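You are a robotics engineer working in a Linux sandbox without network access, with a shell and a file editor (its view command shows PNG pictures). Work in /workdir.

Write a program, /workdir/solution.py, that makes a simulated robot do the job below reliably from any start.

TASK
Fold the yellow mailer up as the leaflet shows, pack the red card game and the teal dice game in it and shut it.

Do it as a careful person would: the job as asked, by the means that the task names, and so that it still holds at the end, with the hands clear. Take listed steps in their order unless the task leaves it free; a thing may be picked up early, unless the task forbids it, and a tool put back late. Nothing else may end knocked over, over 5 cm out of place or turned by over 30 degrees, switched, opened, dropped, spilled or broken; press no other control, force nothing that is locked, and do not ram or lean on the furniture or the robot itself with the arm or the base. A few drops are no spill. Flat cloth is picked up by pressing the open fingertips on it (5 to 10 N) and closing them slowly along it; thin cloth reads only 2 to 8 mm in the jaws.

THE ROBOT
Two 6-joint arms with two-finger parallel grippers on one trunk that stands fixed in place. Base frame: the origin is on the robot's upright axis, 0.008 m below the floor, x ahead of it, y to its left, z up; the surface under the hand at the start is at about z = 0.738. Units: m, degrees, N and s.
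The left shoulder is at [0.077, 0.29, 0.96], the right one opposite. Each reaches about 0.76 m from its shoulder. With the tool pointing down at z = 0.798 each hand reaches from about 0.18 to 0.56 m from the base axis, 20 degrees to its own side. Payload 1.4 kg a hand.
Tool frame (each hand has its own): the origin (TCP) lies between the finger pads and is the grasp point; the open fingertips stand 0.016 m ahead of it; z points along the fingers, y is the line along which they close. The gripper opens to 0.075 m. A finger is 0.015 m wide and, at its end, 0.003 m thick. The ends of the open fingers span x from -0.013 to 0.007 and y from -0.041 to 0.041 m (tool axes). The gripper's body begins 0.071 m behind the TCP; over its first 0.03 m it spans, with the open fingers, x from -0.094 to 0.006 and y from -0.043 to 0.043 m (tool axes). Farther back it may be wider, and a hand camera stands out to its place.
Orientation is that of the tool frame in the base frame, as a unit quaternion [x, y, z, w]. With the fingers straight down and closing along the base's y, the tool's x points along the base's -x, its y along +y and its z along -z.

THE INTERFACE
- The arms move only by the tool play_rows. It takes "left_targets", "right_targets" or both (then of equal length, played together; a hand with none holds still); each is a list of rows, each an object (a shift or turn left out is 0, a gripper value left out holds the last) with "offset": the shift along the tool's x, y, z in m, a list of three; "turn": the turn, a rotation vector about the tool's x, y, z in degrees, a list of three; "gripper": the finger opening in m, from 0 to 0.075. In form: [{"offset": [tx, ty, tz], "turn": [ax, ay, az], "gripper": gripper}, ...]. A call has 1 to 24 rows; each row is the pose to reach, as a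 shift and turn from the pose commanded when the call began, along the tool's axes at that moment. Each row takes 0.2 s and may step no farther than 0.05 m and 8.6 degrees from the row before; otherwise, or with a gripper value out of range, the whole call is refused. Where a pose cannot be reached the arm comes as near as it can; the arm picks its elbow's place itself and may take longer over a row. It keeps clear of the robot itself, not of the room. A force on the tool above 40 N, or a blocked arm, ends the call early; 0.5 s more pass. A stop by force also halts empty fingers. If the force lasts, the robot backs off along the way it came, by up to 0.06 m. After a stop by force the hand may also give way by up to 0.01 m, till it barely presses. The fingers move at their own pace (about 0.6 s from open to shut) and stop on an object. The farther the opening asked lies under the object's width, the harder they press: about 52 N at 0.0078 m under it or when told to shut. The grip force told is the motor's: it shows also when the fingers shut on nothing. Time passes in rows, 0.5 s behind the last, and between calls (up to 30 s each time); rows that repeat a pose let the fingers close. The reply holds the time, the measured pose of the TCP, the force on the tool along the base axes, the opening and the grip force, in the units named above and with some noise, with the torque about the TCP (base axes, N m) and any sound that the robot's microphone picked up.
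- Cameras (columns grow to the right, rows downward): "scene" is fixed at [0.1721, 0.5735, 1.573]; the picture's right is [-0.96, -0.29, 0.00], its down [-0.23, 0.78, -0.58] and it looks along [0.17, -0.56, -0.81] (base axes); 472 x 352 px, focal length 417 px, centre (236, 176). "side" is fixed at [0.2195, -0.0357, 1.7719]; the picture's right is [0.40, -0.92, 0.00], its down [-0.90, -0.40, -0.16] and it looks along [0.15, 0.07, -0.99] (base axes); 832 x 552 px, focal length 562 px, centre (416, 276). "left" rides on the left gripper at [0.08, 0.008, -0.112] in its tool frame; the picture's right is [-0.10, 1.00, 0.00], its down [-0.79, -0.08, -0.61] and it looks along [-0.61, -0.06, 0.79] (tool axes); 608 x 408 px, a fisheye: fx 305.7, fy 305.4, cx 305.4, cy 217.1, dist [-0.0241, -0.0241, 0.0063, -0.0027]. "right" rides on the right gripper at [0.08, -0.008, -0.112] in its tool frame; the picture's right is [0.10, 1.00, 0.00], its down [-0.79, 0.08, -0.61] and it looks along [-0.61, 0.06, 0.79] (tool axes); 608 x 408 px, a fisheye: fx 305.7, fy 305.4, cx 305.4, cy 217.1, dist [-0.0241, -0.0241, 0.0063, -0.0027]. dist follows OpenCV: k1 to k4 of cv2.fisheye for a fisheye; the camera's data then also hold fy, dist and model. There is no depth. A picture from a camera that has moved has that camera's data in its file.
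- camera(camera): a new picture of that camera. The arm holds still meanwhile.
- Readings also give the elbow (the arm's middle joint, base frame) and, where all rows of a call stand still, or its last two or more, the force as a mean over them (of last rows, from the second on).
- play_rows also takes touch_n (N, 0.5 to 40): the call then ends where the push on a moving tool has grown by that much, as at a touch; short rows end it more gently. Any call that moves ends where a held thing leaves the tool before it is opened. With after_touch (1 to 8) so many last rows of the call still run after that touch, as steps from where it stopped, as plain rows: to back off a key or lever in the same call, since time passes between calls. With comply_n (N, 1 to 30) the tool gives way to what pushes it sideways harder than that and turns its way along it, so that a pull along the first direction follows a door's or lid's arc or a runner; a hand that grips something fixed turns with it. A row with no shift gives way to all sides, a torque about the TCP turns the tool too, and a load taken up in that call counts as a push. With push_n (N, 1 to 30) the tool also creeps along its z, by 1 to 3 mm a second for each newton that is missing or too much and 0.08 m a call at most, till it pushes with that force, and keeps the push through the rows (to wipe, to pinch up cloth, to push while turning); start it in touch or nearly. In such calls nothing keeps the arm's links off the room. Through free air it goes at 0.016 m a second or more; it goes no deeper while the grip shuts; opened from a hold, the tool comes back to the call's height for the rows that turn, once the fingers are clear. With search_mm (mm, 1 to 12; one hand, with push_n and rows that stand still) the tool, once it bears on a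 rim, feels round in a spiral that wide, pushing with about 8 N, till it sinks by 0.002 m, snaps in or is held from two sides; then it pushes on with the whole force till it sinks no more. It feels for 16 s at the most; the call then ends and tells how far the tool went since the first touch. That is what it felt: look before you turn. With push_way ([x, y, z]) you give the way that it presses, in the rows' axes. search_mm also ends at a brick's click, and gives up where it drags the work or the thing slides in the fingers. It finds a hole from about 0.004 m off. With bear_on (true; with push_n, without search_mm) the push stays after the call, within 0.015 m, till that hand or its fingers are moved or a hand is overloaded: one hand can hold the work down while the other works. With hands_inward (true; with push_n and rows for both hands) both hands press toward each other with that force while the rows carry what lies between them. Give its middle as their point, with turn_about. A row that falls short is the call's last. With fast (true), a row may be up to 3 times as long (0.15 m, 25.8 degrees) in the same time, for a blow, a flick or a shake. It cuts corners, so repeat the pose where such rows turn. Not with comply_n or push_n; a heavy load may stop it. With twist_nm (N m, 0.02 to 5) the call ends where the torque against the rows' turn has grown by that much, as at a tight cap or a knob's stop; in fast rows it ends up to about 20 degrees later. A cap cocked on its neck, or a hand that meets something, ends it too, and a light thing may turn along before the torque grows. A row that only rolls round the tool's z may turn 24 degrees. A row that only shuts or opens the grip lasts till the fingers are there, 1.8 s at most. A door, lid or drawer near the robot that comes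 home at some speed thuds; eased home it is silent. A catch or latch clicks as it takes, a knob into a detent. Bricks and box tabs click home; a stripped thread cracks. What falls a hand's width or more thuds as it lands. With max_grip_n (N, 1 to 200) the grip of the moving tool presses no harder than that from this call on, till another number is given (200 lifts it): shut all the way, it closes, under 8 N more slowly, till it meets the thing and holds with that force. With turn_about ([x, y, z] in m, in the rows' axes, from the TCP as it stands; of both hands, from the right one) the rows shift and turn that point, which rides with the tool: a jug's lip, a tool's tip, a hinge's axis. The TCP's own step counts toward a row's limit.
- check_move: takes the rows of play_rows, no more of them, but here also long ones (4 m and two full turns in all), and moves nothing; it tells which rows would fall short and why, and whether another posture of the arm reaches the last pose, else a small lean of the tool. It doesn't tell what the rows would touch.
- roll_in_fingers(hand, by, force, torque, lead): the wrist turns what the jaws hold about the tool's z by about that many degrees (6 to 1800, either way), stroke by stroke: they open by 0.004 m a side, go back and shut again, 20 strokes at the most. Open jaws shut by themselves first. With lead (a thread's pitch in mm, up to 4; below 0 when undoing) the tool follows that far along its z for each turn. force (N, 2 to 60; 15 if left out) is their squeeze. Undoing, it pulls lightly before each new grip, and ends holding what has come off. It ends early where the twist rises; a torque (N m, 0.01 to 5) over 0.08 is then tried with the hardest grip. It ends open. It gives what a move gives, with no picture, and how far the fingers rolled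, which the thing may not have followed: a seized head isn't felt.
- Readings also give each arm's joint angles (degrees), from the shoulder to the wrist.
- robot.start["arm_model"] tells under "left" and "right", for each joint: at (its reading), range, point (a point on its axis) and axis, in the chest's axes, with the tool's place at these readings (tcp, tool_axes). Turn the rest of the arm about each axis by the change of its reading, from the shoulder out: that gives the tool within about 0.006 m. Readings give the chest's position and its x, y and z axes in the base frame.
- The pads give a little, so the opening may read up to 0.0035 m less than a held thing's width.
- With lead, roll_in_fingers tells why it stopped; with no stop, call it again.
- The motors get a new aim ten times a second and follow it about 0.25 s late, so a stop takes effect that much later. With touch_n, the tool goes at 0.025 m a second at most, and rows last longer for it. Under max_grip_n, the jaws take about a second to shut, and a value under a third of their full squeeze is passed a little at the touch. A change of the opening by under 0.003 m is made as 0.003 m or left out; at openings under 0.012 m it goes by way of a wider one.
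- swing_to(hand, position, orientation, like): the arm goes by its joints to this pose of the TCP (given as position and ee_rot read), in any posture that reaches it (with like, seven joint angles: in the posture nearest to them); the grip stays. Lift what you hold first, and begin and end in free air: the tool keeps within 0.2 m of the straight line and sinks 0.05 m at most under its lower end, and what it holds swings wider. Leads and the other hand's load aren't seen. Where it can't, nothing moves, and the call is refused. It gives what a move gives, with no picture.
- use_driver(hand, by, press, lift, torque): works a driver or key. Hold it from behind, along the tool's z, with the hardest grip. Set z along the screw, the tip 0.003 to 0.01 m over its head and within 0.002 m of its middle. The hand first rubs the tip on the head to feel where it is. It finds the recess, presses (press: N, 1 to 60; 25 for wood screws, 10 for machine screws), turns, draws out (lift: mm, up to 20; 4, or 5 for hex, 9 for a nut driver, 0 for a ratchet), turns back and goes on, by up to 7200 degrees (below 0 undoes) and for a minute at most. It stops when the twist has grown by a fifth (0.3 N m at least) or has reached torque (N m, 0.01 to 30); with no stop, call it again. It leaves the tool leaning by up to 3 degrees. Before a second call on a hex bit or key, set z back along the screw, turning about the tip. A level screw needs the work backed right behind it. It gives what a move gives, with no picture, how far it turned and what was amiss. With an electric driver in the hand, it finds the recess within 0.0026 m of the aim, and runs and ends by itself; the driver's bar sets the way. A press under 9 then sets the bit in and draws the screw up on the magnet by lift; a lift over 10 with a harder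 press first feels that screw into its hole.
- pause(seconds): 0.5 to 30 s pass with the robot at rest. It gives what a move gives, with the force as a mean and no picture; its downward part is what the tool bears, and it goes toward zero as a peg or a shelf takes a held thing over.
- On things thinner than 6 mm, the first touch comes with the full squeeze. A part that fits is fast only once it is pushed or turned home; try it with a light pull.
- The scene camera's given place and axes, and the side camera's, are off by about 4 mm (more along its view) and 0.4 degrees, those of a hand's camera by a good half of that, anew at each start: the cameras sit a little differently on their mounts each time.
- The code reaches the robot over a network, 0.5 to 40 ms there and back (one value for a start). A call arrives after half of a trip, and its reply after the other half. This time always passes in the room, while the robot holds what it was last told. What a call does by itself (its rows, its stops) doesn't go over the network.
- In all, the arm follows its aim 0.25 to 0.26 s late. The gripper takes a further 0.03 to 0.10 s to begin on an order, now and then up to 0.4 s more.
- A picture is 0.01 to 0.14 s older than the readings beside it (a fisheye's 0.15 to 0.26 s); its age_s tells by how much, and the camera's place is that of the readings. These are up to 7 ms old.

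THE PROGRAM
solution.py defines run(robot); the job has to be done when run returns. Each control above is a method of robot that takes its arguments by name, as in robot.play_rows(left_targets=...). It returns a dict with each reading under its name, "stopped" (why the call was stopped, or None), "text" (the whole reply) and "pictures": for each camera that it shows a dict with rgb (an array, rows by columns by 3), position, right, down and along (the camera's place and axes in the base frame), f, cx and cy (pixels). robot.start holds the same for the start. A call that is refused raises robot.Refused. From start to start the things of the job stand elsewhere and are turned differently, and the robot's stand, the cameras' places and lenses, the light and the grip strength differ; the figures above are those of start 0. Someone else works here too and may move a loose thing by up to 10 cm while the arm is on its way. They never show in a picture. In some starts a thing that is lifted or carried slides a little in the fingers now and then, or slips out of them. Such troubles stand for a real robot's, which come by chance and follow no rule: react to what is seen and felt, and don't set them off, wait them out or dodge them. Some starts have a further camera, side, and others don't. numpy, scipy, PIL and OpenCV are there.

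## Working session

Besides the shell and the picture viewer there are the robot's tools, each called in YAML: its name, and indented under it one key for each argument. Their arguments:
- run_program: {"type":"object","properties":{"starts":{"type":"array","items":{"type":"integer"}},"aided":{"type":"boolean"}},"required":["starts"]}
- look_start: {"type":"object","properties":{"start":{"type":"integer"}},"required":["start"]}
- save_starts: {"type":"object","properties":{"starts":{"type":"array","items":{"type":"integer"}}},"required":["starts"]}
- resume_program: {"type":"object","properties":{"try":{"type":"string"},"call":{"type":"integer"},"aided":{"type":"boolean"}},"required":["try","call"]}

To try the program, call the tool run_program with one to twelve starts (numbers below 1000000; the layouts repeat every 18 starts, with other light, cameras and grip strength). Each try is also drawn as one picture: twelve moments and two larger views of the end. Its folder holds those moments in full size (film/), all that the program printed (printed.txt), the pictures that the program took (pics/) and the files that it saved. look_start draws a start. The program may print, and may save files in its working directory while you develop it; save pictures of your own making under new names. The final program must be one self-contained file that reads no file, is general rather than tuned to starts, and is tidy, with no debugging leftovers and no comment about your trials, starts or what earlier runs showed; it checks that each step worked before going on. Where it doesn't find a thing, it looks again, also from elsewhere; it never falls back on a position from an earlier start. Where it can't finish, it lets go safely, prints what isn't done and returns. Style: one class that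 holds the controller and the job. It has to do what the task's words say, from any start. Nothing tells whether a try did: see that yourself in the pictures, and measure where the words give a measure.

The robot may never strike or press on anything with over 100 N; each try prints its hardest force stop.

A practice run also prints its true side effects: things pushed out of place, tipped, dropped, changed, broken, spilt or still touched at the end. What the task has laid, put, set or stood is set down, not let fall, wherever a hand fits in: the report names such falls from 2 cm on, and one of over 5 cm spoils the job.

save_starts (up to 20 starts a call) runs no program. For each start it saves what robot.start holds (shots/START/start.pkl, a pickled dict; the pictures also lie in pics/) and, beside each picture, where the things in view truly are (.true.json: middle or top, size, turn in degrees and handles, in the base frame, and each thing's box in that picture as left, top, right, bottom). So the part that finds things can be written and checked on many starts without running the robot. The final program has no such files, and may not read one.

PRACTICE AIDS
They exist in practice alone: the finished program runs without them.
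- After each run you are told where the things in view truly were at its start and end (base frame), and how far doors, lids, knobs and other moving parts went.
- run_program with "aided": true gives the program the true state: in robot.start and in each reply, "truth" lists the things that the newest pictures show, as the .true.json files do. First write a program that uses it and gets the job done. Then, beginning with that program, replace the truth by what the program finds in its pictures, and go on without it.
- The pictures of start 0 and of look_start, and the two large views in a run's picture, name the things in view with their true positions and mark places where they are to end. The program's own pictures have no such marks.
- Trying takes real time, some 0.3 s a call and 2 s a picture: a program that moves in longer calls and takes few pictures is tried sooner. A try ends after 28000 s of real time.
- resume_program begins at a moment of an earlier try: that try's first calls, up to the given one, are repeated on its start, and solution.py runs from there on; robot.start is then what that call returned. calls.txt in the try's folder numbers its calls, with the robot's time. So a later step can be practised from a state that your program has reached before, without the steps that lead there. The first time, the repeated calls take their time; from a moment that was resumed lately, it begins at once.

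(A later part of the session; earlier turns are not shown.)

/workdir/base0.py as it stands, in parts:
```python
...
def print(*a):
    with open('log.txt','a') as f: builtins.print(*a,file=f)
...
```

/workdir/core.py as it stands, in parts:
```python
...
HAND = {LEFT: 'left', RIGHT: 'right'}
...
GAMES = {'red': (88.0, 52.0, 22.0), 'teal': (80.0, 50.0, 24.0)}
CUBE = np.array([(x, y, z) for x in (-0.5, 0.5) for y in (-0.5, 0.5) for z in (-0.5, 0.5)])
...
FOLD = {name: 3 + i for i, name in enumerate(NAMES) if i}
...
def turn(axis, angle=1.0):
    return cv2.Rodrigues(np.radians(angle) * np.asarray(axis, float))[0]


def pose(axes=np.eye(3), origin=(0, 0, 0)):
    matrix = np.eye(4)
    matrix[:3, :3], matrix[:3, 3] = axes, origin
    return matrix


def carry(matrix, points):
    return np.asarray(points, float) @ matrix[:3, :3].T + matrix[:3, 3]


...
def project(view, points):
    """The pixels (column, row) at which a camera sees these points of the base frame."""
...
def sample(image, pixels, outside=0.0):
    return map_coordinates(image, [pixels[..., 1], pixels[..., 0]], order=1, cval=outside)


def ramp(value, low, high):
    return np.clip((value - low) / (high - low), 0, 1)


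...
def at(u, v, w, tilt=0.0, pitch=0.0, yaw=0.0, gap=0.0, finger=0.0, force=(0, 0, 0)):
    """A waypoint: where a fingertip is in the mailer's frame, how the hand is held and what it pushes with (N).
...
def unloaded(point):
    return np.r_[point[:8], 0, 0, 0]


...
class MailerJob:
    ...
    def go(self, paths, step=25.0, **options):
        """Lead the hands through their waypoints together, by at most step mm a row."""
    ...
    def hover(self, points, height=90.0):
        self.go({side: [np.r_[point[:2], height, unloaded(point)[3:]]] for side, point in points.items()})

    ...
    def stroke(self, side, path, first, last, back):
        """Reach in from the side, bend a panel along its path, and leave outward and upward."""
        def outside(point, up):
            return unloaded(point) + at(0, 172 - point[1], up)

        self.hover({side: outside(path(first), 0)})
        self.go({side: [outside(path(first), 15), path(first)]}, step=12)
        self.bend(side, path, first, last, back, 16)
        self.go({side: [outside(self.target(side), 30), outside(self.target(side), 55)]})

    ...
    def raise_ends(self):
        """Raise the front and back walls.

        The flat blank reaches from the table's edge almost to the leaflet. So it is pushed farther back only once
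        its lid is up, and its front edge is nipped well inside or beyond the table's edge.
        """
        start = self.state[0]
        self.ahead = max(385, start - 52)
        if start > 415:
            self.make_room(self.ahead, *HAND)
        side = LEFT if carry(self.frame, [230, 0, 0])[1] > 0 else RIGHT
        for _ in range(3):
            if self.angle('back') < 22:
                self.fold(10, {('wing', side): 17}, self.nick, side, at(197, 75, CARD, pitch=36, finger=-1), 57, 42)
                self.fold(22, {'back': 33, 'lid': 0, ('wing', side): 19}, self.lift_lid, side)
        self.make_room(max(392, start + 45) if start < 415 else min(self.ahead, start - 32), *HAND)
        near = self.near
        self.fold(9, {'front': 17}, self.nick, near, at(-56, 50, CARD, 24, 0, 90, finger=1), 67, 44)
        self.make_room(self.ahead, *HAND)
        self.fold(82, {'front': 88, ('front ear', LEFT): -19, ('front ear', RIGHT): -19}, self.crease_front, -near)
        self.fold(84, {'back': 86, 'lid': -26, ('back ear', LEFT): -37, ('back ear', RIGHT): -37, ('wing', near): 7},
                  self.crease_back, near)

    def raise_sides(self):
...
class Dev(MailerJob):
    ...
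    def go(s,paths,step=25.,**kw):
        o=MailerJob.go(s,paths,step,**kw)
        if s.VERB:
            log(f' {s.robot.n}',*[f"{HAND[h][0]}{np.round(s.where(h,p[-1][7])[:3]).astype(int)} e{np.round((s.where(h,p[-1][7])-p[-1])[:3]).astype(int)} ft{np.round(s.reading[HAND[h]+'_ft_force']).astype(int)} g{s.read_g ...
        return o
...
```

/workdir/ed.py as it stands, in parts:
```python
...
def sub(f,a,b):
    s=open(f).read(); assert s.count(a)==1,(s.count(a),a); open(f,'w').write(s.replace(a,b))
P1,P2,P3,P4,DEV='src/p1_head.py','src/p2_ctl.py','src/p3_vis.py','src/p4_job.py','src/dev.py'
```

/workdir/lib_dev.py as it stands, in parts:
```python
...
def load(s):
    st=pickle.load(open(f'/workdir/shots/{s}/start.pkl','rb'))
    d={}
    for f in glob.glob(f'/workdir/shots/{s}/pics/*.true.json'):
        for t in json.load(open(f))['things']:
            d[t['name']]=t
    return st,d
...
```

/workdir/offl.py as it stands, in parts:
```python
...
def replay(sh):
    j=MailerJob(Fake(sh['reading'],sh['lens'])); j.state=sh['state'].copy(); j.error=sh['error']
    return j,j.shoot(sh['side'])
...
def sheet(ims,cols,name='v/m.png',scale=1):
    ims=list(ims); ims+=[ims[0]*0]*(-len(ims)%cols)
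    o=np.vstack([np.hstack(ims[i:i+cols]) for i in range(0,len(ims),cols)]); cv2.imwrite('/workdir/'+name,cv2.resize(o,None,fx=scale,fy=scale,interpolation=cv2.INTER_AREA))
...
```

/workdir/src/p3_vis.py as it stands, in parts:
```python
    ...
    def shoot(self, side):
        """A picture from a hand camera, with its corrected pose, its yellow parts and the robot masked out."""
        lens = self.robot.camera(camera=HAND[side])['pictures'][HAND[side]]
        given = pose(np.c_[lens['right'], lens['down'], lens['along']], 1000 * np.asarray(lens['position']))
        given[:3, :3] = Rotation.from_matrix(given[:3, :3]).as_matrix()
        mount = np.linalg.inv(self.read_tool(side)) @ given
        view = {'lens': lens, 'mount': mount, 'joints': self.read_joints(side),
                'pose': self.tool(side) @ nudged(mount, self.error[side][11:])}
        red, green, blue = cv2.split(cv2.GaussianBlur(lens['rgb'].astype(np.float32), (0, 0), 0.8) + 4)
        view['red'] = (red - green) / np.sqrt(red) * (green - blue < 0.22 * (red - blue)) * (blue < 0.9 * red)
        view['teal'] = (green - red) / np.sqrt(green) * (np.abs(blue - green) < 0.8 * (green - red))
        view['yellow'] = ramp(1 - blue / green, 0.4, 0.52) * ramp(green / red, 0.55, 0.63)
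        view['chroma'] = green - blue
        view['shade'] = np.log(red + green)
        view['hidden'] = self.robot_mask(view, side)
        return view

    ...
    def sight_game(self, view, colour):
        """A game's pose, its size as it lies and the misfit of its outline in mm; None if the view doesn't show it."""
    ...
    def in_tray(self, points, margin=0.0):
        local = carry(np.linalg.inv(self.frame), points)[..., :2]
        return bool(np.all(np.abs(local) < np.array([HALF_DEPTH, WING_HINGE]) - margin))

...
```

```bash
cd /workdir && cat src/dev.py; cat build.py; cat e14.py; cat ed.py; cat lg.sh; cat t11.py; cat t12.py; ls; ls runs | tail -20
```

```text
import re, pickle, base64, builtins, time, traceback, zlib
np.set_printoptions(suppress=True, precision=1, linewidth=200)
AB={'right outer wall':('outer',-1),'right wall top':('top',-1),'right inner wall':('inner',-1),'left outer wall':('outer',1),'left wall top':('top',1),'left inner wall':('inner',1),'front wall':'front','back wall':'back','left front ear':('front ear',1),'right front ear':('front ear',-1),'left back ear':('back ear',1),'right back ear':('back ear',-1),'lid':'lid','left lid wing':('wing',1),'right lid wing':('wing',-1),'tuck flap':'tuck'}
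def short(n): return n if isinstance(n,str) else ('L' if n[1]>0 else 'R')+''.join(w[0] for w in n[0].split())
def log(*a):
    with open('log.txt','a') as f: builtins.print(re.sub(r'(?<=\S) +',' ',re.sub(r'\[ +','[',' '.join(map(str,a)))),file=f)
def true_angles(r): return {AB[t['name'][14:]]:t['now'] for t in r.get('truth',[]) if 'now' in t and t['name'][14:] in AB}
def true_thing(r,n): return next((t for t in r.get('truth',[]) if t['name']==n),None)
class Counted:
    def __init__(s,robot,n=0): s.r=robot; s.n=n; s.start=robot.start; s.Refused=robot.Refused; s.last=robot.start
    def __getattr__(s,k):
        def f(**kw):
            s.n+=1; o=s.last=getattr(s.r,k)(**kw)
            if o.get('stopped'): log('STOP',s.n,re.sub(r'.*\((\w).*?(left the|force|block).*',r'\1 \2',o['stopped'])[:90])
            for key in o:
                if not any(w in key for w in('position','ee_rot','force','moment','width','joint','elbow','chest','time','text','stopped','pictures','truth','taken','stops so')): log(s.n,key[:24],str(o[key])[:200])
            return o
        return f
class Dev(MailerJob):
    VERB=False; prev={}
    def __init__(s,robot,saved=None):
        MailerJob.__init__(s,Counted(robot)); s.shots=[]; s.marks={}; s.tag=''
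        if saved:
            d=pickle.loads(zlib.decompress(base64.b64decode(saved))); s.robot.n=d.pop('n'); s.__dict__.update(d)
    def mark(s,name):
        d={k:v for k,v in s.__dict__.items() if k not in('robot','reading','shots','marks','views')}; d['n']=s.robot.n
        s.marks[name]=(s.robot.n,base64.b64encode(zlib.compress(pickle.dumps(d)))); pickle.dump(s.marks,open('marks.pkl','wb')); s.tag=name
    def truth(s,changes=False):
        r=s.robot.last; m=true_thing(r,'yellow mailer'); A=true_angles(r); d={short(k):f'={A[k]+.001:.0f}' for k in NAMES if k in A and not(k[0] in LATCHED and s.angle('outer',k[1])>80)}
        for k,m in (('M',m),('red',true_thing(r,'red card game')),('teal',true_thing(r,'teal dice game'))):
            if m: d[k]=f"{np.round(np.array(m['centre'])*1000).astype(int)} {m['yaw']+90*(k=='M'):.0f}"+(f" tilt{m['tilt']}" if m['tilt'] else '')
        o=' '.join(k+v for k,v in d.items() if v!=(Dev.prev.get(k,'=0') if changes else '=0')); Dev.prev.update(d); return o
    def note(s,tag,*sides,finger=0):
        log(tag,*[f"{HAND[h][0]}{s.where(h,finger)[:3]} e{(s.where(h,finger)-s.target(h,finger))[:3]} g{s.read_gap(h):.1f}" for h in sides],s.truth())
    def shoot(s,side):
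        v=MailerJob.shoot(s,side)
        s.shots.append(dict(side=side,tag=s.tag,n=s.robot.n,lens=v['lens'],reading={k:x for k,x in s.reading.items() if k not in('pictures','text')},truth=s.robot.last.get('truth'),state=s.state.copy(),error={k:x.copy() for k,x in s.error.items()}))
        return v
    def fit_arms(s,x,f=()):
        t=time.process_time(); m=MailerJob.fit_arms(s,x,f); len(x)>2 and log('fit %.1f'%m.max(),len(x),s.state[:4],len(f))
        return m
    def tlook(s,subject=(10,0,30),eye=(-120,240,270)):
        s.go({h:[np.maximum(unloaded(s.target(h)),at(-999,110,110,-99,-99,-999)),viewpoint(eye,subject)] for h in HAND},step=40); V=[]
        for h in HAND:
            s.learn_lag(h,.2); V.append(s.shoot(h))
            for k,a in true_angles(s.robot.last).items(): s.state[FOLD[k]]=a
        sp=np.zeros(20); sp[[0,1,3,6]]=20,20,8,8; sp[[4,5]]=8*(s.state[FOLD['outer',1]]<80)
        st,res=s.align(V,s.state,sp,np.r_[1.5,1.5,1.5,.3,.3,.3],(30,20,12,8,5,3,3)); log('look',st[:7],'d',(st-s.state)[[0,1,3]],'%.2f %d'%s.agreement(res),s.truth()); s.state=st; s.agree=s.agreement(res)[0]
    def go(s,paths,step=25.,**kw):
        o=MailerJob.go(s,paths,step,**kw)
        if s.VERB:
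            log(f' {s.robot.n}',*[f"{HAND[h][0]}{np.round(s.where(h,p[-1][7])[:3]).astype(int)} e{np.round((s.where(h,p[-1][7])-p[-1])[:3]).astype(int)} ft{np.round(s.reading[HAND[h]+'_ft_force']).astype(int)} g{s.read_gap(h):.{1 if s.read_gap(h)<12 else 0}f}" for h,p in paths.items()],s.truth(True))
        return o
    trace=[]
    def look(s,expected=None):
        n=len(s.shots); old=s.state.copy()
        try: V=MailerJob.look(s,expected)
        finally:
            A={}
            for sh in s.shots[n:]: sh['expected']=expected; A.update(true_angles(sh) if sh['truth'] else {})
            k=list(expected or {}); d=(s.state-old)[[0,1,3]]
            log(f"{s.robot.n}",*[f"{short(q)}={s.state[FOLD[q]]:.0f}"+(f"/{A[q]:.0f}!" if abs(s.state[FOLD[q]]-A.get(q,np.nan))>5 else '') for q in k+[q for q in FOLD if q not in k] if q in k[:1] or (abs(s.state[FOLD[q]]-A.get(q,np.nan))>5 and (q in k or abs(s.state[FOLD[q]]-old[FOLD[q]])>3 or A[q]>30)) or abs(s.state[FOLD[q]]-(expected or {}).get(q,old[FOLD[q]]))>8],f'ag{s.agree:.2f}x{len(s.shots)-n}'*int(s.agree<.75 or len(s.shots)-n>2),f'at{np.round(s.state[[0,1,3]]).astype(int)}d{np.round(d).astype(int)}'*int(not k or np.abs(d).max()>5))
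        return V
    def measure(s,*a):
        o=MailerJob.measure(s,*a); s.agree=o[1]; return o
    VSTEP=(); STOP=None; LIMIT=9
    def insist(s,what,done,action,expected):
        name=f"{short(what)}{expected.get(what,'')}"; c=[0]
        def act():
            c[0]+=1
            if name==s.STOP or c[0]>s.LIMIT: s.mark(name+"'"*(c[0]-1)); raise SystemError('halt '+name)
            s.mark(name+"'"*(c[0]-1)); s.VERB=any(name.startswith(v) for v in s.VSTEP)
            try: action()
            except Exception as e: log('  FAIL',name,s.robot.n,str(e)[:80],[f'{f.name}' for f in traceback.extract_tb(e.__traceback__)][2:]); raise
            finally: s.VERB=False
        MailerJob.insist(s,what,done,act,expected)
    def make_room(s,*a):
        s.mark('room%d'%s.robot.n); s.VERB='room' in s.VSTEP; MailerJob.make_room(s,*a); s.VERB=False
    def check_games(s):
        MailerJob.check_games(s); log(s.packed,*[f"{np.round(carry(np.linalg.inv(s.frame),g['pose'][:3,3])).astype(int)}m{g['misfit']:.1f}" for g in s.games.values()])
    def jaws(s,f,*h):
        MailerJob.jaws(s,f,*h)
        if s.VERB: log(' jaws',f,[round(s.read_gap(k),1) for k in h],s.truth(True))
    def grip(s,f,*h):
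        MailerJob.grip(s,f,*h)
        if s.VERB: log(' grip',[round(s.read_gap(k),1) for k in h],s.truth(True))
    def play(s,plan,*a,**kw):
        o=None
        try: MailerJob.play(s,plan,*a,**kw)
        finally:
          for h in plan: Dev.trace.append(dict(n=s.robot.n,h=h,ok=o,rows=np.array([arm_joints(h,t) for t,_ in plan[h]]),q=s.read_joints(h),aim=s.aim[h].copy(),force=s.force[h].copy(),head=s.heading[h].copy(),tag=s.tag,gap=s.read_gap(h),truth={**true_angles(s.robot.last),**{k:np.r_[np.array(m['centre'])*1000,m['yaw']+90*(k=='M'),m['tilt']] for k,m in (('M',true_thing(s.robot.last,'yellow mailer')),('red',true_thing(s.robot.last,'red card game')),('teal',true_thing(s.robot.last,'teal dice game'))) if m}},ft=s.reading[HAND[h]+'_ft_force']))
        return o
    def steps(s,side,path,tag='',**kw):
        for p in path:
            s.go({side:[p]},**kw); s.note(f'  {tag}',side,finger=p[7])
def run(robot):
    j=Dev(robot,SAVED); j.tag=TAG
    try: experiment(j)
    except Exception as e: log('EXC',repr(e),[f'{f.name}:{f.lineno}' for f in traceback.extract_tb(e.__traceback__)][1:])
    log('END t',j.reading['time'],'calls',j.robot.n,j.truth())
    pickle.dump(Dev.trace,open('trace.pkl','wb')); pickle.dump(j.shots,open('shots.pkl','wb'))
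def both(*p): return {h:list(p) for h in HAND}
def tframe(j):
    m=true_thing(j.robot.last,'yellow mailer'); j.state[:2]=np.array(m['centre'][:2])*1000; j.state[3]=m['yaw']+90
"""build.py exp.py [try mark]  -> solution.py (dev);  build.py final"""
import sys,glob,pickle
core=''.join(open(f).read() for f in sorted(glob.glob('/workdir/src/p*.py')))
open('/workdir/core.py','w').write(core+open('/workdir/src/dev.py').read())
if len(sys.argv)>1 and sys.argv[1]=='final':
    open('/workdir/solution.py','w').write(core.rstrip()+'\n\n\ndef run(robot):\n    MailerJob(robot).run()\n')
elif len(sys.argv)>1:
    saved=None
    if len(sys.argv)>2:
        n,saved=pickle.load(open(f'/workdir/runs/{sys.argv[2]}/marks.pkl','rb'))[sys.argv[3]]; print('resume',sys.argv[2],'call',n)
    open('/workdir/solution.py','w').write(core+open('/workdir/src/dev.py').read()+f'SAVED={saved!r}\nTAG={(sys.argv[3:]+[""])[0]!r}\n'+open(sys.argv[1]).read())
def experiment(j):
    Dev.LIMIT=3
    j.calibrate(); j.mark('cal'); j.find_games(*GAMES); j.look(); j.raise_ends(); j.raise_sides(); j.pack_games(); j.close()
import re
def rep(f,name,new):
    s=open(f).read()
    if f'    def {name}(' not in s: open(f,'w').write(s+new.strip('\n')+'\n\n'); return
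    i=s.index(f'    def {name}('); m=re.search(r'\n    (def |@|# ----)',s[i+5:]); k=i+5+m.start()+1 if m else len(s)
    open(f,'w').write(s[:i]+new.strip('\n')+'\n\n'+s[k:] if new else s[:i]+s[k:])
def sub(f,a,b):
    s=open(f).read(); assert s.count(a)==1,(s.count(a),a); open(f,'w').write(s.replace(a,b))
P1,P2,P3,P4,DEV='src/p1_head.py','src/p2_ctl.py','src/p3_vis.py','src/p4_job.py','src/dev.py'
n=${1:-$(ls runs | tail -1 | cut -d_ -f1)}; for d in runs/${n}_*; do echo -n "${d#runs/}: "; sed -E 's/ +$//; s/ e\[[^]]*\]//g' $d/log.txt | tr '\n' '|' | cut -c1-${2:-1500}; echo; done
from offl import *
import sys
S=pickle.load(open(f'runs/{sys.argv[1]}/shots.pkl','rb')); ims=[]
for a in sys.argv[2:]:
    i,c=int(a[:-1]),{'r':'red','t':'teal'}[a[-1]]; sh=S[i]; j,v=replay(sh); g=j.sight_game(v,c); t=next((t for t in sh['truth'] or [] if t['name'].startswith(c)),None)
    print(a,g and (g['pose'][:3,3],round(g['misfit'],1),g['size'],np.degrees(np.arctan2(g['pose'][1,0],g['pose'][0,0])).round()),t and (t['centre'],t['yaw']))
    ims.append(drawgame(v,c,g,t,2,90) if g or t else cv2.resize(np.ascontiguousarray(v['lens']['rgb'][...,::-1]),(360,360)))
sheet(ims,min(len(ims),4))
from offl import *
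import sys
for r in sys.argv[1:]:
  o=[]
  for i,sh in enumerate(pickle.load(open(f'runs/{r}/shots.pkl','rb'))):
    if not(sh['tag'] in('cal','red','teal') or i%9==0 and sh['tag']): continue
    j,v=replay(sh); m=true_thing(sh,'yellow mailer'); 
    if m: off=sh['state'][:2]-1000*np.array(m['centre'][:2])
    for c in GAMES:
        t=next((t for t in sh['truth'] or [] if t['name'].startswith(c)),None); g=j.sight_game(v,c)
        if g and t: o.append(f"{i}{c[0]} m{g['misfit']:.1f} d{np.linalg.norm(g['pose'][:2,3]-1000*np.array(t['centre'][:2])):.0f} a{(np.degrees(np.arctan2(g['pose'][1,0],g['pose'][0,0]))-t['yaw']+90)%180-90:.0f}"+'UP'*int(g['size'][2]>30))
        elif g: o.append(f"{i}{c[0]} FALSE{g['misfit']:.1f}")
  print(r,'|'.join(o))
base0.py
build.py
cal1.pkl
cal1.py
cal2.pkl
cal2.py
cal3.py
cal4.py
core.py
d.sh
d1.py
d2.py
dry.py
e1.py
e10.py
e11.py
e12.py
e13.py
e14.py
e15.py
e16.py
e2.py
e3.py
e4.py
e5.py
e6.py
e7.py
e8.py
e9.py
ed.py
fake.py
fr.py
k1.py
k2.py
kin0.py
lag.py
last.sh
lg.sh
lib_dev.py
mont.py
nk.py
offl.py
opt.py
ov.py
pairs.py
pics
rec.pkl
runs
seq.py
seq2.py
sh.sh
shots
show.sh
solution.py
src
src_059
src_062
src_072
start0
t.py
t1.py
t10.py
t11.py
t12.py
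t13.pkl
t13.py
t2.pkl
t2.py
t3.py
t4.py
t5.py
t6.py
t7.py
t8.py
t9.py
tab.py
tr.py
v
vl.sh
073_start1
073_start10
073_start3
073_start4
074_start1
074_start10
074_start3
074_start4
075_start10
075_start14
075_start2
075_start3
075_start6
075_start9
076_start10
076_start2
076_start5
076_start6
076_start7
076_start8
```

```bash
cd /workdir && cp -r src src_076 && cat > /tmp/a.py <<'E'
from ed import *
sub(P4,"""        self.hover({side: outside(path(first), 0)})
        self.go({side: [outside(path(first), 15), path(first)]}, step=12)
""","""        entry = outside(path(first), 15) if first > -72 else unloaded(path(first)) + at(0, 0, 55)
        self.hover({side: entry})
        self.go({side: [entry, path(first)]}, step=12)
""")
sub(P4,"""self.crease_front, -near)
""","""self.crease_front, -near)
        ears = [FOLD['front ear', side] for side in HAND]
        self.state[ears] = self.state[ears].min()  # both splay alike, and one that is seen edge-on reads too straight
""")
E
PYTHONPATH=. python /tmp/a.py; python build.py; cat offl.py; python t12.py 076_start2; python tr.py 076_start2 0 0
```

```text
"""offline helpers: replay saved shots, fake robot with reach/clearance checks"""
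from core import *
import core
class Fake:
    Refused=RuntimeError
    def __init__(s,reading=None,lens=None): s.start=reading; s.lens=lens
    def camera(s,camera): return {'pictures':{camera:s.lens}}
def replay(sh):
    j=MailerJob(Fake(sh['reading'],sh['lens'])); j.state=sh['state'].copy(); j.error=sh['error']
    return j,j.shoot(sh['side'])
def draw(view,state,res=None,scale=1):
    im=np.ascontiguousarray(view['lens']['rgb'][...,::-1]).copy(); im[view['hidden']>.5]=im[view['hidden']>.5]*.7+(40,0,0)
    im=cv2.resize(im,None,fx=scale,fy=scale,interpolation=cv2.INTER_CUBIC)
    r=res['rims'] if res else MailerJob.visible_rims(view,panel_poses(state)[0])
    for i,p in enumerate(r['pixel']):
        ok=res is None or (r['found'][i] and abs(r['miss'][i])<2)
        cv2.circle(im,tuple(((p+.5)*scale).astype(int).tolist()),1,((0,255,0) if r['outline'][i] else (255,0,0)) if ok else (0,0,255),-1)
    return im
def sheet(ims,cols,name='v/m.png',scale=1):
    ims=list(ims); ims+=[ims[0]*0]*(-len(ims)%cols)
    o=np.vstack([np.hstack(ims[i:i+cols]) for i in range(0,len(ims),cols)]); cv2.imwrite('/workdir/'+name,cv2.resize(o,None,fx=scale,fy=scale,interpolation=cv2.INTER_AREA))
def drawgame(v,c,g,t=None,k=4,r=45):
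    im=cv2.resize(np.ascontiguousarray(v['lens']['rgb'][...,::-1]),None,fx=k,fy=k,interpolation=cv2.INTER_CUBIC)
    for m,col in((v[c],(0,255,255)),(v['hidden'],(255,0,0))):
        cv2.drawContours(im,cv2.findContours((cv2.resize(m.astype(np.float32),None,fx=k,fy=k)>.5).astype(np.uint8),1,1)[0],-1,col)
    B=[(g['pose'],g['size'],(0,255,0))] if g else []
    if t: B.append((pose(turn(Z,t['yaw']),1000*np.array(t['centre'])),1000*np.array(t['size']),(255,255,255)))
    for P,s,col in B:
        p=(project(v,carry(P,CUBE*s))+.5)*k; cv2.polylines(im,[cv2.convexHull(p.astype(np.int32))],True,col)
    return cv2.getRectSubPix(im,(2*r*k,2*r*k),p.mean(0).tolist())
076_start2 14r m1.7 d7 a1|14t m4.7 d494 a36|15t m1.0 d2 a0|16r m5.3 d16 a-88|17r m4.2 d6 a0|17t m6.0 d196 a7UP|18t m1.8 d2 a-2|27r m3.7 d2 a-0|36t m2.0 d1 a-1|50r m0.8 d7 a0|50t m5.2 d108 a-61|51r m5.9 d8 a-2|51t m0.7 d2 a0|53t m1.7 d4 a-1|55r m5.9 d9 a-9|55t m4.8 d6 a-11|63r m6.0 d13 a-12|63t m0.8 d2 a1
{'cal': 30, 'room38': 38, 'Rw17': 66, 'back33': 84, 'room107': 107, 'front17': 107, 'room127': 127, 'front88': 141, 'back86': 175, 'Li18': 209, 'Ri18': 227, 'room245': 245, 'Lbe87': 245, 'Lfe87': 284, 'Lo90': 313, 'room354': 354, 'Rbe87': 354, 'Rfe87': 388, 'Ro90': 412, 'room448': 448, 'red': 448, "red'": 473, "red''": 498, "red'''": 523}
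```

```bash
cd /workdir && cat > t14.py <<'E'
from offl import *
import sys
S=pickle.load(open(f'runs/{sys.argv[1]}/shots.pkl','rb')); ims=[]
print([(i,s['tag'],s['side']) for i,s in enumerate(S) if s['tag'][:3] in('red','tea')])
for a in sys.argv[2:]:
    i,c=int(a[:-1]),{'r':'red','t':'teal'}[a[-1]]; sh=S[i]; j,v=replay(sh)
    im=np.ascontiguousarray(v['lens']['rgb'][...,::-1]); m=cv2.applyColorMap(np.clip(v[c]*(1-v['hidden'])*30,0,255).astype(np.uint8),cv2.COLORMAP_JET)
    ims+=[im,m]
sheet(ims,4,scale=.7)
E
python t14.py 076_start2 16r 50r 52r 55r
```

```text
[(50, 'red', 1), (51, 'red', -1), (52, 'red', 1), (53, 'red', 1), (54, 'red', -1), (55, 'red', -1), (56, "red'", 1), (57, "red'", -1), (58, "red'", 1), (59, "red'", 1), (60, "red'", -1), (61, "red'", -1), (62, "red''", 1), (63, "red''", -1), (64, "red''", 1), (65, "red''", 1), (66, "red''", -1), (67, "red''", -1)]
```

View /workdir/v/m.png

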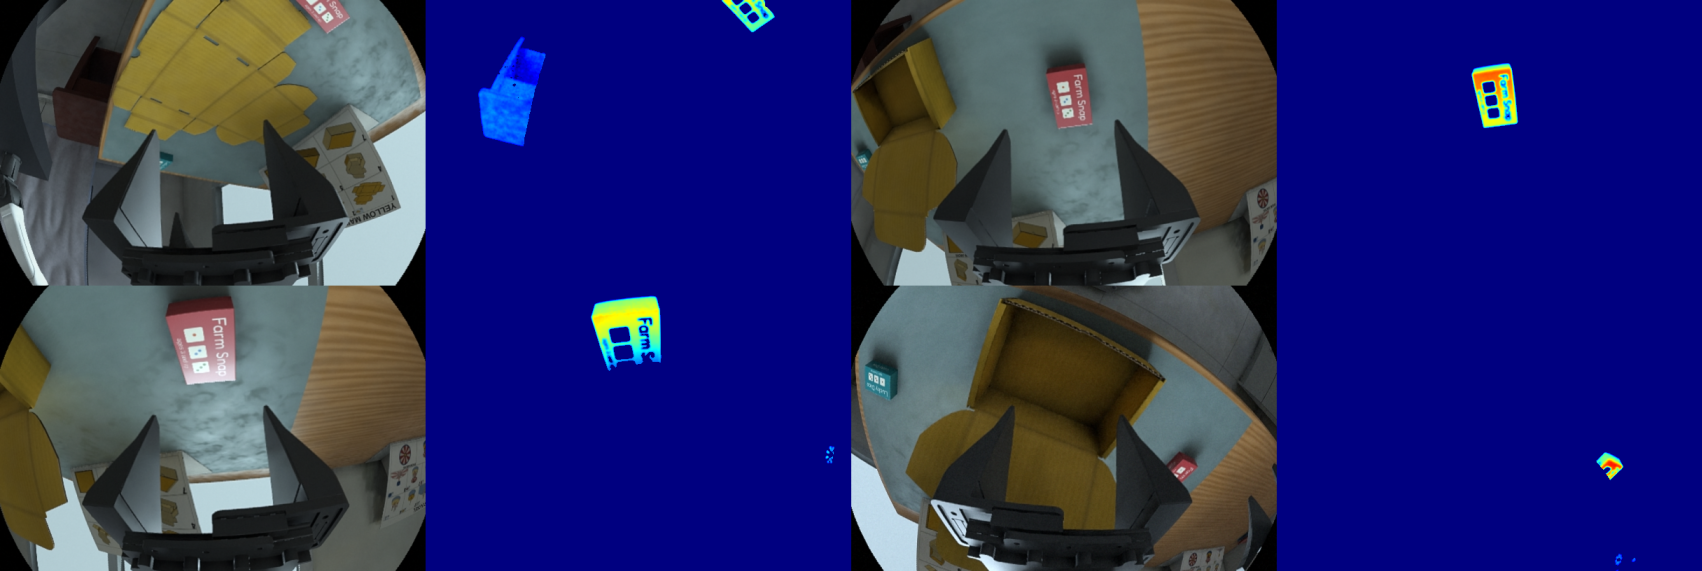

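```bash
cd /workdir && python - <<'E'
from offl import *
S=pickle.load(open('runs/076_start2/shots.pkl','rb')); sh=S[52]; j,v=replay(sh)
im=cv2.GaussianBlur(v['lens']['rgb'],(0,0),.8)
for y in range(30,165,8): print(y,[tuple(int(c) for c in im[y,x]) for x in (235,305,330,350)])
cv2.imwrite('v/m.png',cv2.resize(v['lens']['rgb'][0:200,190:390,::-1],None,fx=3,fy=3))
E
```

```text
30 [(70, 86, 88), (72, 30, 31), (77, 33, 34), (93, 115, 117)]
38 [(72, 86, 88), (166, 96, 102), (163, 94, 100), (92, 113, 116)]
46 [(86, 87, 90), (170, 125, 130), (164, 97, 104), (93, 114, 117)]
54 [(78, 96, 98), (166, 101, 109), (165, 101, 109), (91, 111, 114)]
62 [(80, 99, 103), (207, 184, 188), (168, 106, 114), (88, 108, 110)]
70 [(82, 102, 105), (182, 137, 143), (170, 114, 122), (85, 104, 106)]
78 [(89, 109, 112), (175, 127, 134), (174, 120, 129), (87, 107, 109)]
86 [(91, 113, 115), (176, 128, 137), (179, 131, 140), (97, 119, 122)]
94 [(90, 112, 114), (182, 139, 148), (184, 143, 152), (102, 125, 130)]
102 [(86, 107, 109), (188, 151, 159), (191, 157, 165), (96, 119, 122)]
110 [(96, 119, 121), (198, 167, 175), (202, 175, 184), (117, 142, 147)]
118 [(105, 130, 133), (213, 194, 202), (216, 199, 210), (122, 148, 154)]
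126 [(109, 133, 136), (225, 211, 222), (224, 211, 222), (120, 147, 152)]
134 [(111, 135, 138), (231, 222, 233), (222, 220, 230), (122, 148, 153)]
142 [(112, 136, 138), (123, 150, 155), (105, 129, 133), (123, 149, 154)]
150 [(113, 138, 140), (126, 153, 157), (127, 154, 159), (125, 153, 158)]
158 [(113, 137, 139), (110, 136, 139), (130, 158, 163), (115, 142, 145)]
```

View /workdir/v/m.png

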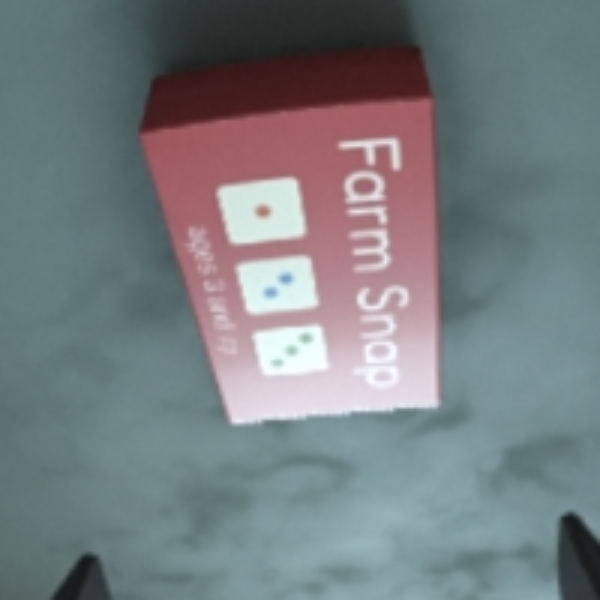

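```bash
cd /workdir && cat > t15.py <<'E'
from offl import *
import sys,glob
ims=[]
for r in sorted(sum([glob.glob(f'runs/{a}*') for a in sys.argv[1:]],[])):
  S=pickle.load(open(f'{r}/shots.pkl','rb')); k=[i for i,s in enumerate(S) if s['tag'].startswith('teal')]
  if not k: continue
  sh=S[k[-1]]; j,v=replay(sh); im=np.ascontiguousarray(v['lens']['rgb'][...,::-1]); o=[]
  im=np.clip(im*(110/np.percentile(im,70)),0,255).astype(np.uint8)
  for c in GAMES:
    g=j.sight_game(v,c)
    cv2.drawContours(im,cv2.findContours((v[c]>2.6).astype(np.uint8),0,1)[0],-1,(255,255,255))
    if g: o.append(round(g['misfit'],1)); cv2.polylines(im,[cv2.convexHull(project(v,carry(g['pose'],CUBE*g['size'])).astype(np.int32))],True,(0,255,0))
  print(r[5:],o,end=' '); ims.append(im[:250,120:490])
sheet(ims,4)
E
python t15.py 074 075 076
```

```text
074_start1 [np.float64(1.3), np.float64(2.0)] 074_start4 [np.float64(1.5), np.float64(1.9)] 075_start14 [np.float64(1.1), np.float64(2.1)] 075_start3 [np.float64(2.6), np.float64(2.1)] 075_start9 [np.float64(3.2), np.float64(2.7)] 076_start10 [np.float64(3.1), np.float64(1.9)] 076_start5 [np.float64(2.0), np.float64(1.4)] 076_start6 [np.float64(4.2), np.float64(1.6)] 076_start7 [np.float64(1.5), np.float64(2.7)] 076_start8 [np.float64(2.1), np.float64(2.0)] 
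```

View /workdir/v/m.png

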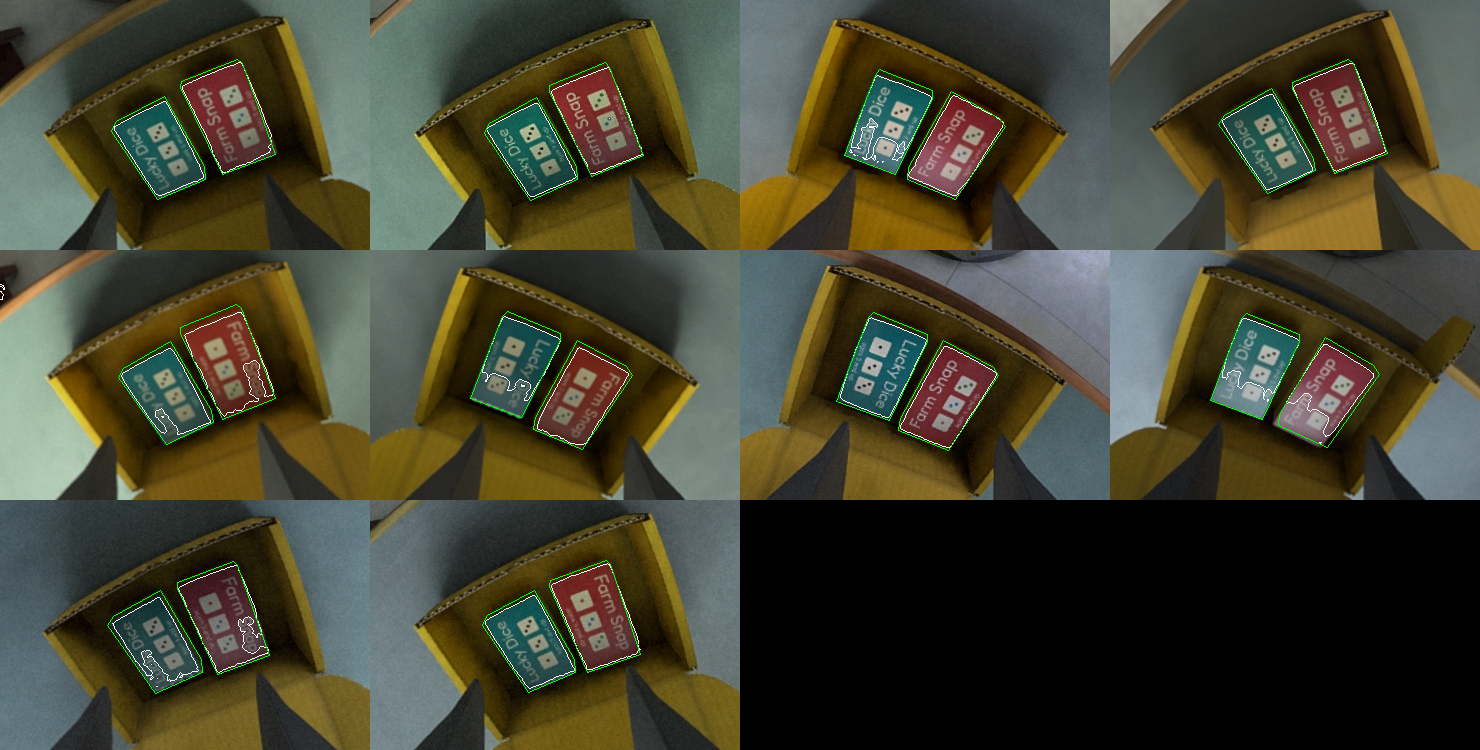

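```bash
cd /workdir && cat > t16.py <<'E'
from offl import *
import sys,glob
from multiprocessing import Pool
def one(r):
  S=pickle.load(open(f'{r}/shots.pkl','rb')); o=[]
  for i,sh in enumerate(S):
    if not(sh['tag'] in('cal','red','teal')) or 'expected' in sh: continue
    j,v=replay(sh)
    for c in GAMES:
        t=next((t for t in sh['truth'] or [] if t['name'].startswith(c)),None); g=j.sight_game(v,c)
        own=t and (sh['side']==(1 if c=='red' else -1) or j.in_tray(1000*np.array(t['centre'])))
        if t:
            P=project(v,carry(pose(turn(Z,t['yaw']),1000*np.array(t['centre'])),CUBE*1000*np.array(t['size']))); own=own and sample(v['hidden'],P,1.).max()<.5
        d=g and t and np.linalg.norm(g['pose'][:2,3]-1000*np.array(t['centre'][:2]))
        if g and (not t or d>40): o.append(f"{i}{c[0]}F{g['misfit']:.1f}")
        elif own: o.append(f"{i}{c[0]}"+(f"{g['misfit']:.1f}"+f"d{d:.0f}"*int(d>8)+'UP'*int(g['size'][2]>30) if g else 'NONE'))
  return r[5:]+' '+' '.join(o)
print('\n'.join(Pool(2).map(one,sorted(sum([glob.glob(f'runs/{a}*') for a in sys.argv[1:]],[])))))
E
export OMP_NUM_THREADS=1; python t16.py 075 076 > /tmp/old.txt; cat > /tmp/a.py <<'E'
from ed import *
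sub(P3,"""        view['yellow'] = ramp(""","""        slope = np.max([np.hypot(*np.gradient(np.sqrt(channel))) for channel in (red, green, blue)], 0)
        areas = cv2.connectedComponents((slope < 0.2).astype(np.uint8), connectivity=4)[1]
        for colour in GAMES:  # where glare bleaches a colour, that still counts up to the next edge
            mean = np.bincount(areas.ravel(), view[colour].ravel()) / np.bincount(areas.ravel())
            view[colour] = np.maximum(view[colour], cv2.dilate(mean[areas] * (areas > 0), np.ones((3, 3))))
        view['yellow'] = ramp(""")
E
PYTHONPATH=. python /tmp/a.py; python build.py; python t16.py 075 076 > /tmp/new.txt; paste -d'\n' /tmp/old.txt /tmp/new.txt
```

```text
075_start10 16r0.4d13 17t0.6d16
075_start10 16r0.4d13 17t0.6d16
075_start14 17t0.7d10 52r0.6d8 53t0.8d11 54r0.6 57r1.4 59t0.9d11 60rNONE 60t0.7d8 63r1.1 63t2.1
075_start14 17t0.7d10 52r0.6d8 53t0.8d11 54r0.6 57r1.4 59t0.9d11 60rNONE 60t0.7d8 63r1.1 63t2.0
075_start2 14tF5.0 15t0.7
075_start2 14tF5.1 15t0.7
075_start3 15rF5.7 15t0.7 48r0.7 50r1.1 53r2.6 55t0.5 56t0.6 59r2.6 59t2.1
075_start3 15t0.7 48r0.7 50r1.1 53r2.6 55t0.5 56t0.6 59r2.6 59t2.1
075_start6 16rNONE 17t1.4d11 18r1.3d10 19t0.8
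075_start6 16rNONE 17t1.4d11 18r1.3d10 19t0.8
075_start9 14r0.9 15t1.3 54r1.2 55t1.1 56r1.1 59r3.3 61t1.0 62rNONE 62t0.8 65r3.2 65t2.7
075_start9 14r0.9 15t1.3 54r1.2 55t1.1 56r0.9 59r2.6 61t1.0 62rNONE 62t0.8 65r2.2 65t2.3
076_start10 16r0.6d12 17t0.6d16 50r0.7d13 51t0.9d16 52r0.5d11 55r2.9d10 57t0.7d18 58t0.5d15 61r3.1d11 61t1.9d11
076_start10 16r0.6d12 17t0.6d16 50r0.7d13 51t0.9d16 52r0.5d11 55r2.8d10 57t0.7d18 58t0.5d15 61r2.6d10 61t1.9d11
076_start2 14tF4.7 15t1.0 50r0.8 50tF5.2 51t0.7 52rNONE
076_start2 14tF4.9 15t1.0 50r0.8 50tF5.7 51t0.7 52r0.7
076_start5 14r1.0 15t1.0 56r0.9 57t0.8 58r0.8 61r2.0 63t1.0 64t0.7 67r2.0 67t1.4
076_start5 14r1.0 15t1.0 56r0.9 57t0.4 58r0.8 61r2.0 63t0.6 64t0.7 67r2.0 67t1.4
076_start6 16rNONE 17t1.2d12 18r1.3d10 19t0.8d8 58r0.9 60r4.9d11 63r4.7d11 65t1.2d12 66t0.9d12 69r4.2d10 69t1.6
076_start6 16rNONE 17t1.2d12 18r1.3d10 19t0.8d8 58r0.9 60r0.8 63r1.6 65t1.2d12 66t0.9d12 69r1.5 69t1.4
076_start7 14r0.6 46r1.3 47t1.0 48r1.0 51r1.3 52rNONE 53t1.2 54rNONE 54t0.8 57r1.5 57t2.7
076_start7 14r0.6 46r1.3 47t1.0 48r1.0 51r1.3 52rNONE 53t1.2 54rNONE 54t0.6 57r1.4 57t2.7
076_start8 14r0.8 15t0.5d14 50r0.7 51t0.9d15 52r1.1 55r2.0d11 56rNONE 57rNONE 57t0.9d13 58rNONE 58t0.7d14 61r2.1d10 61t2.0d12
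076_start8 14r0.8 15t0.5d14 50r0.7 51t0.9d15 52r0.9 55r2.0d11 56rNONE 57rNONE 57t0.8d13 58rNONE 58t0.7d14 61r2.1d10 61t2.0d12
```

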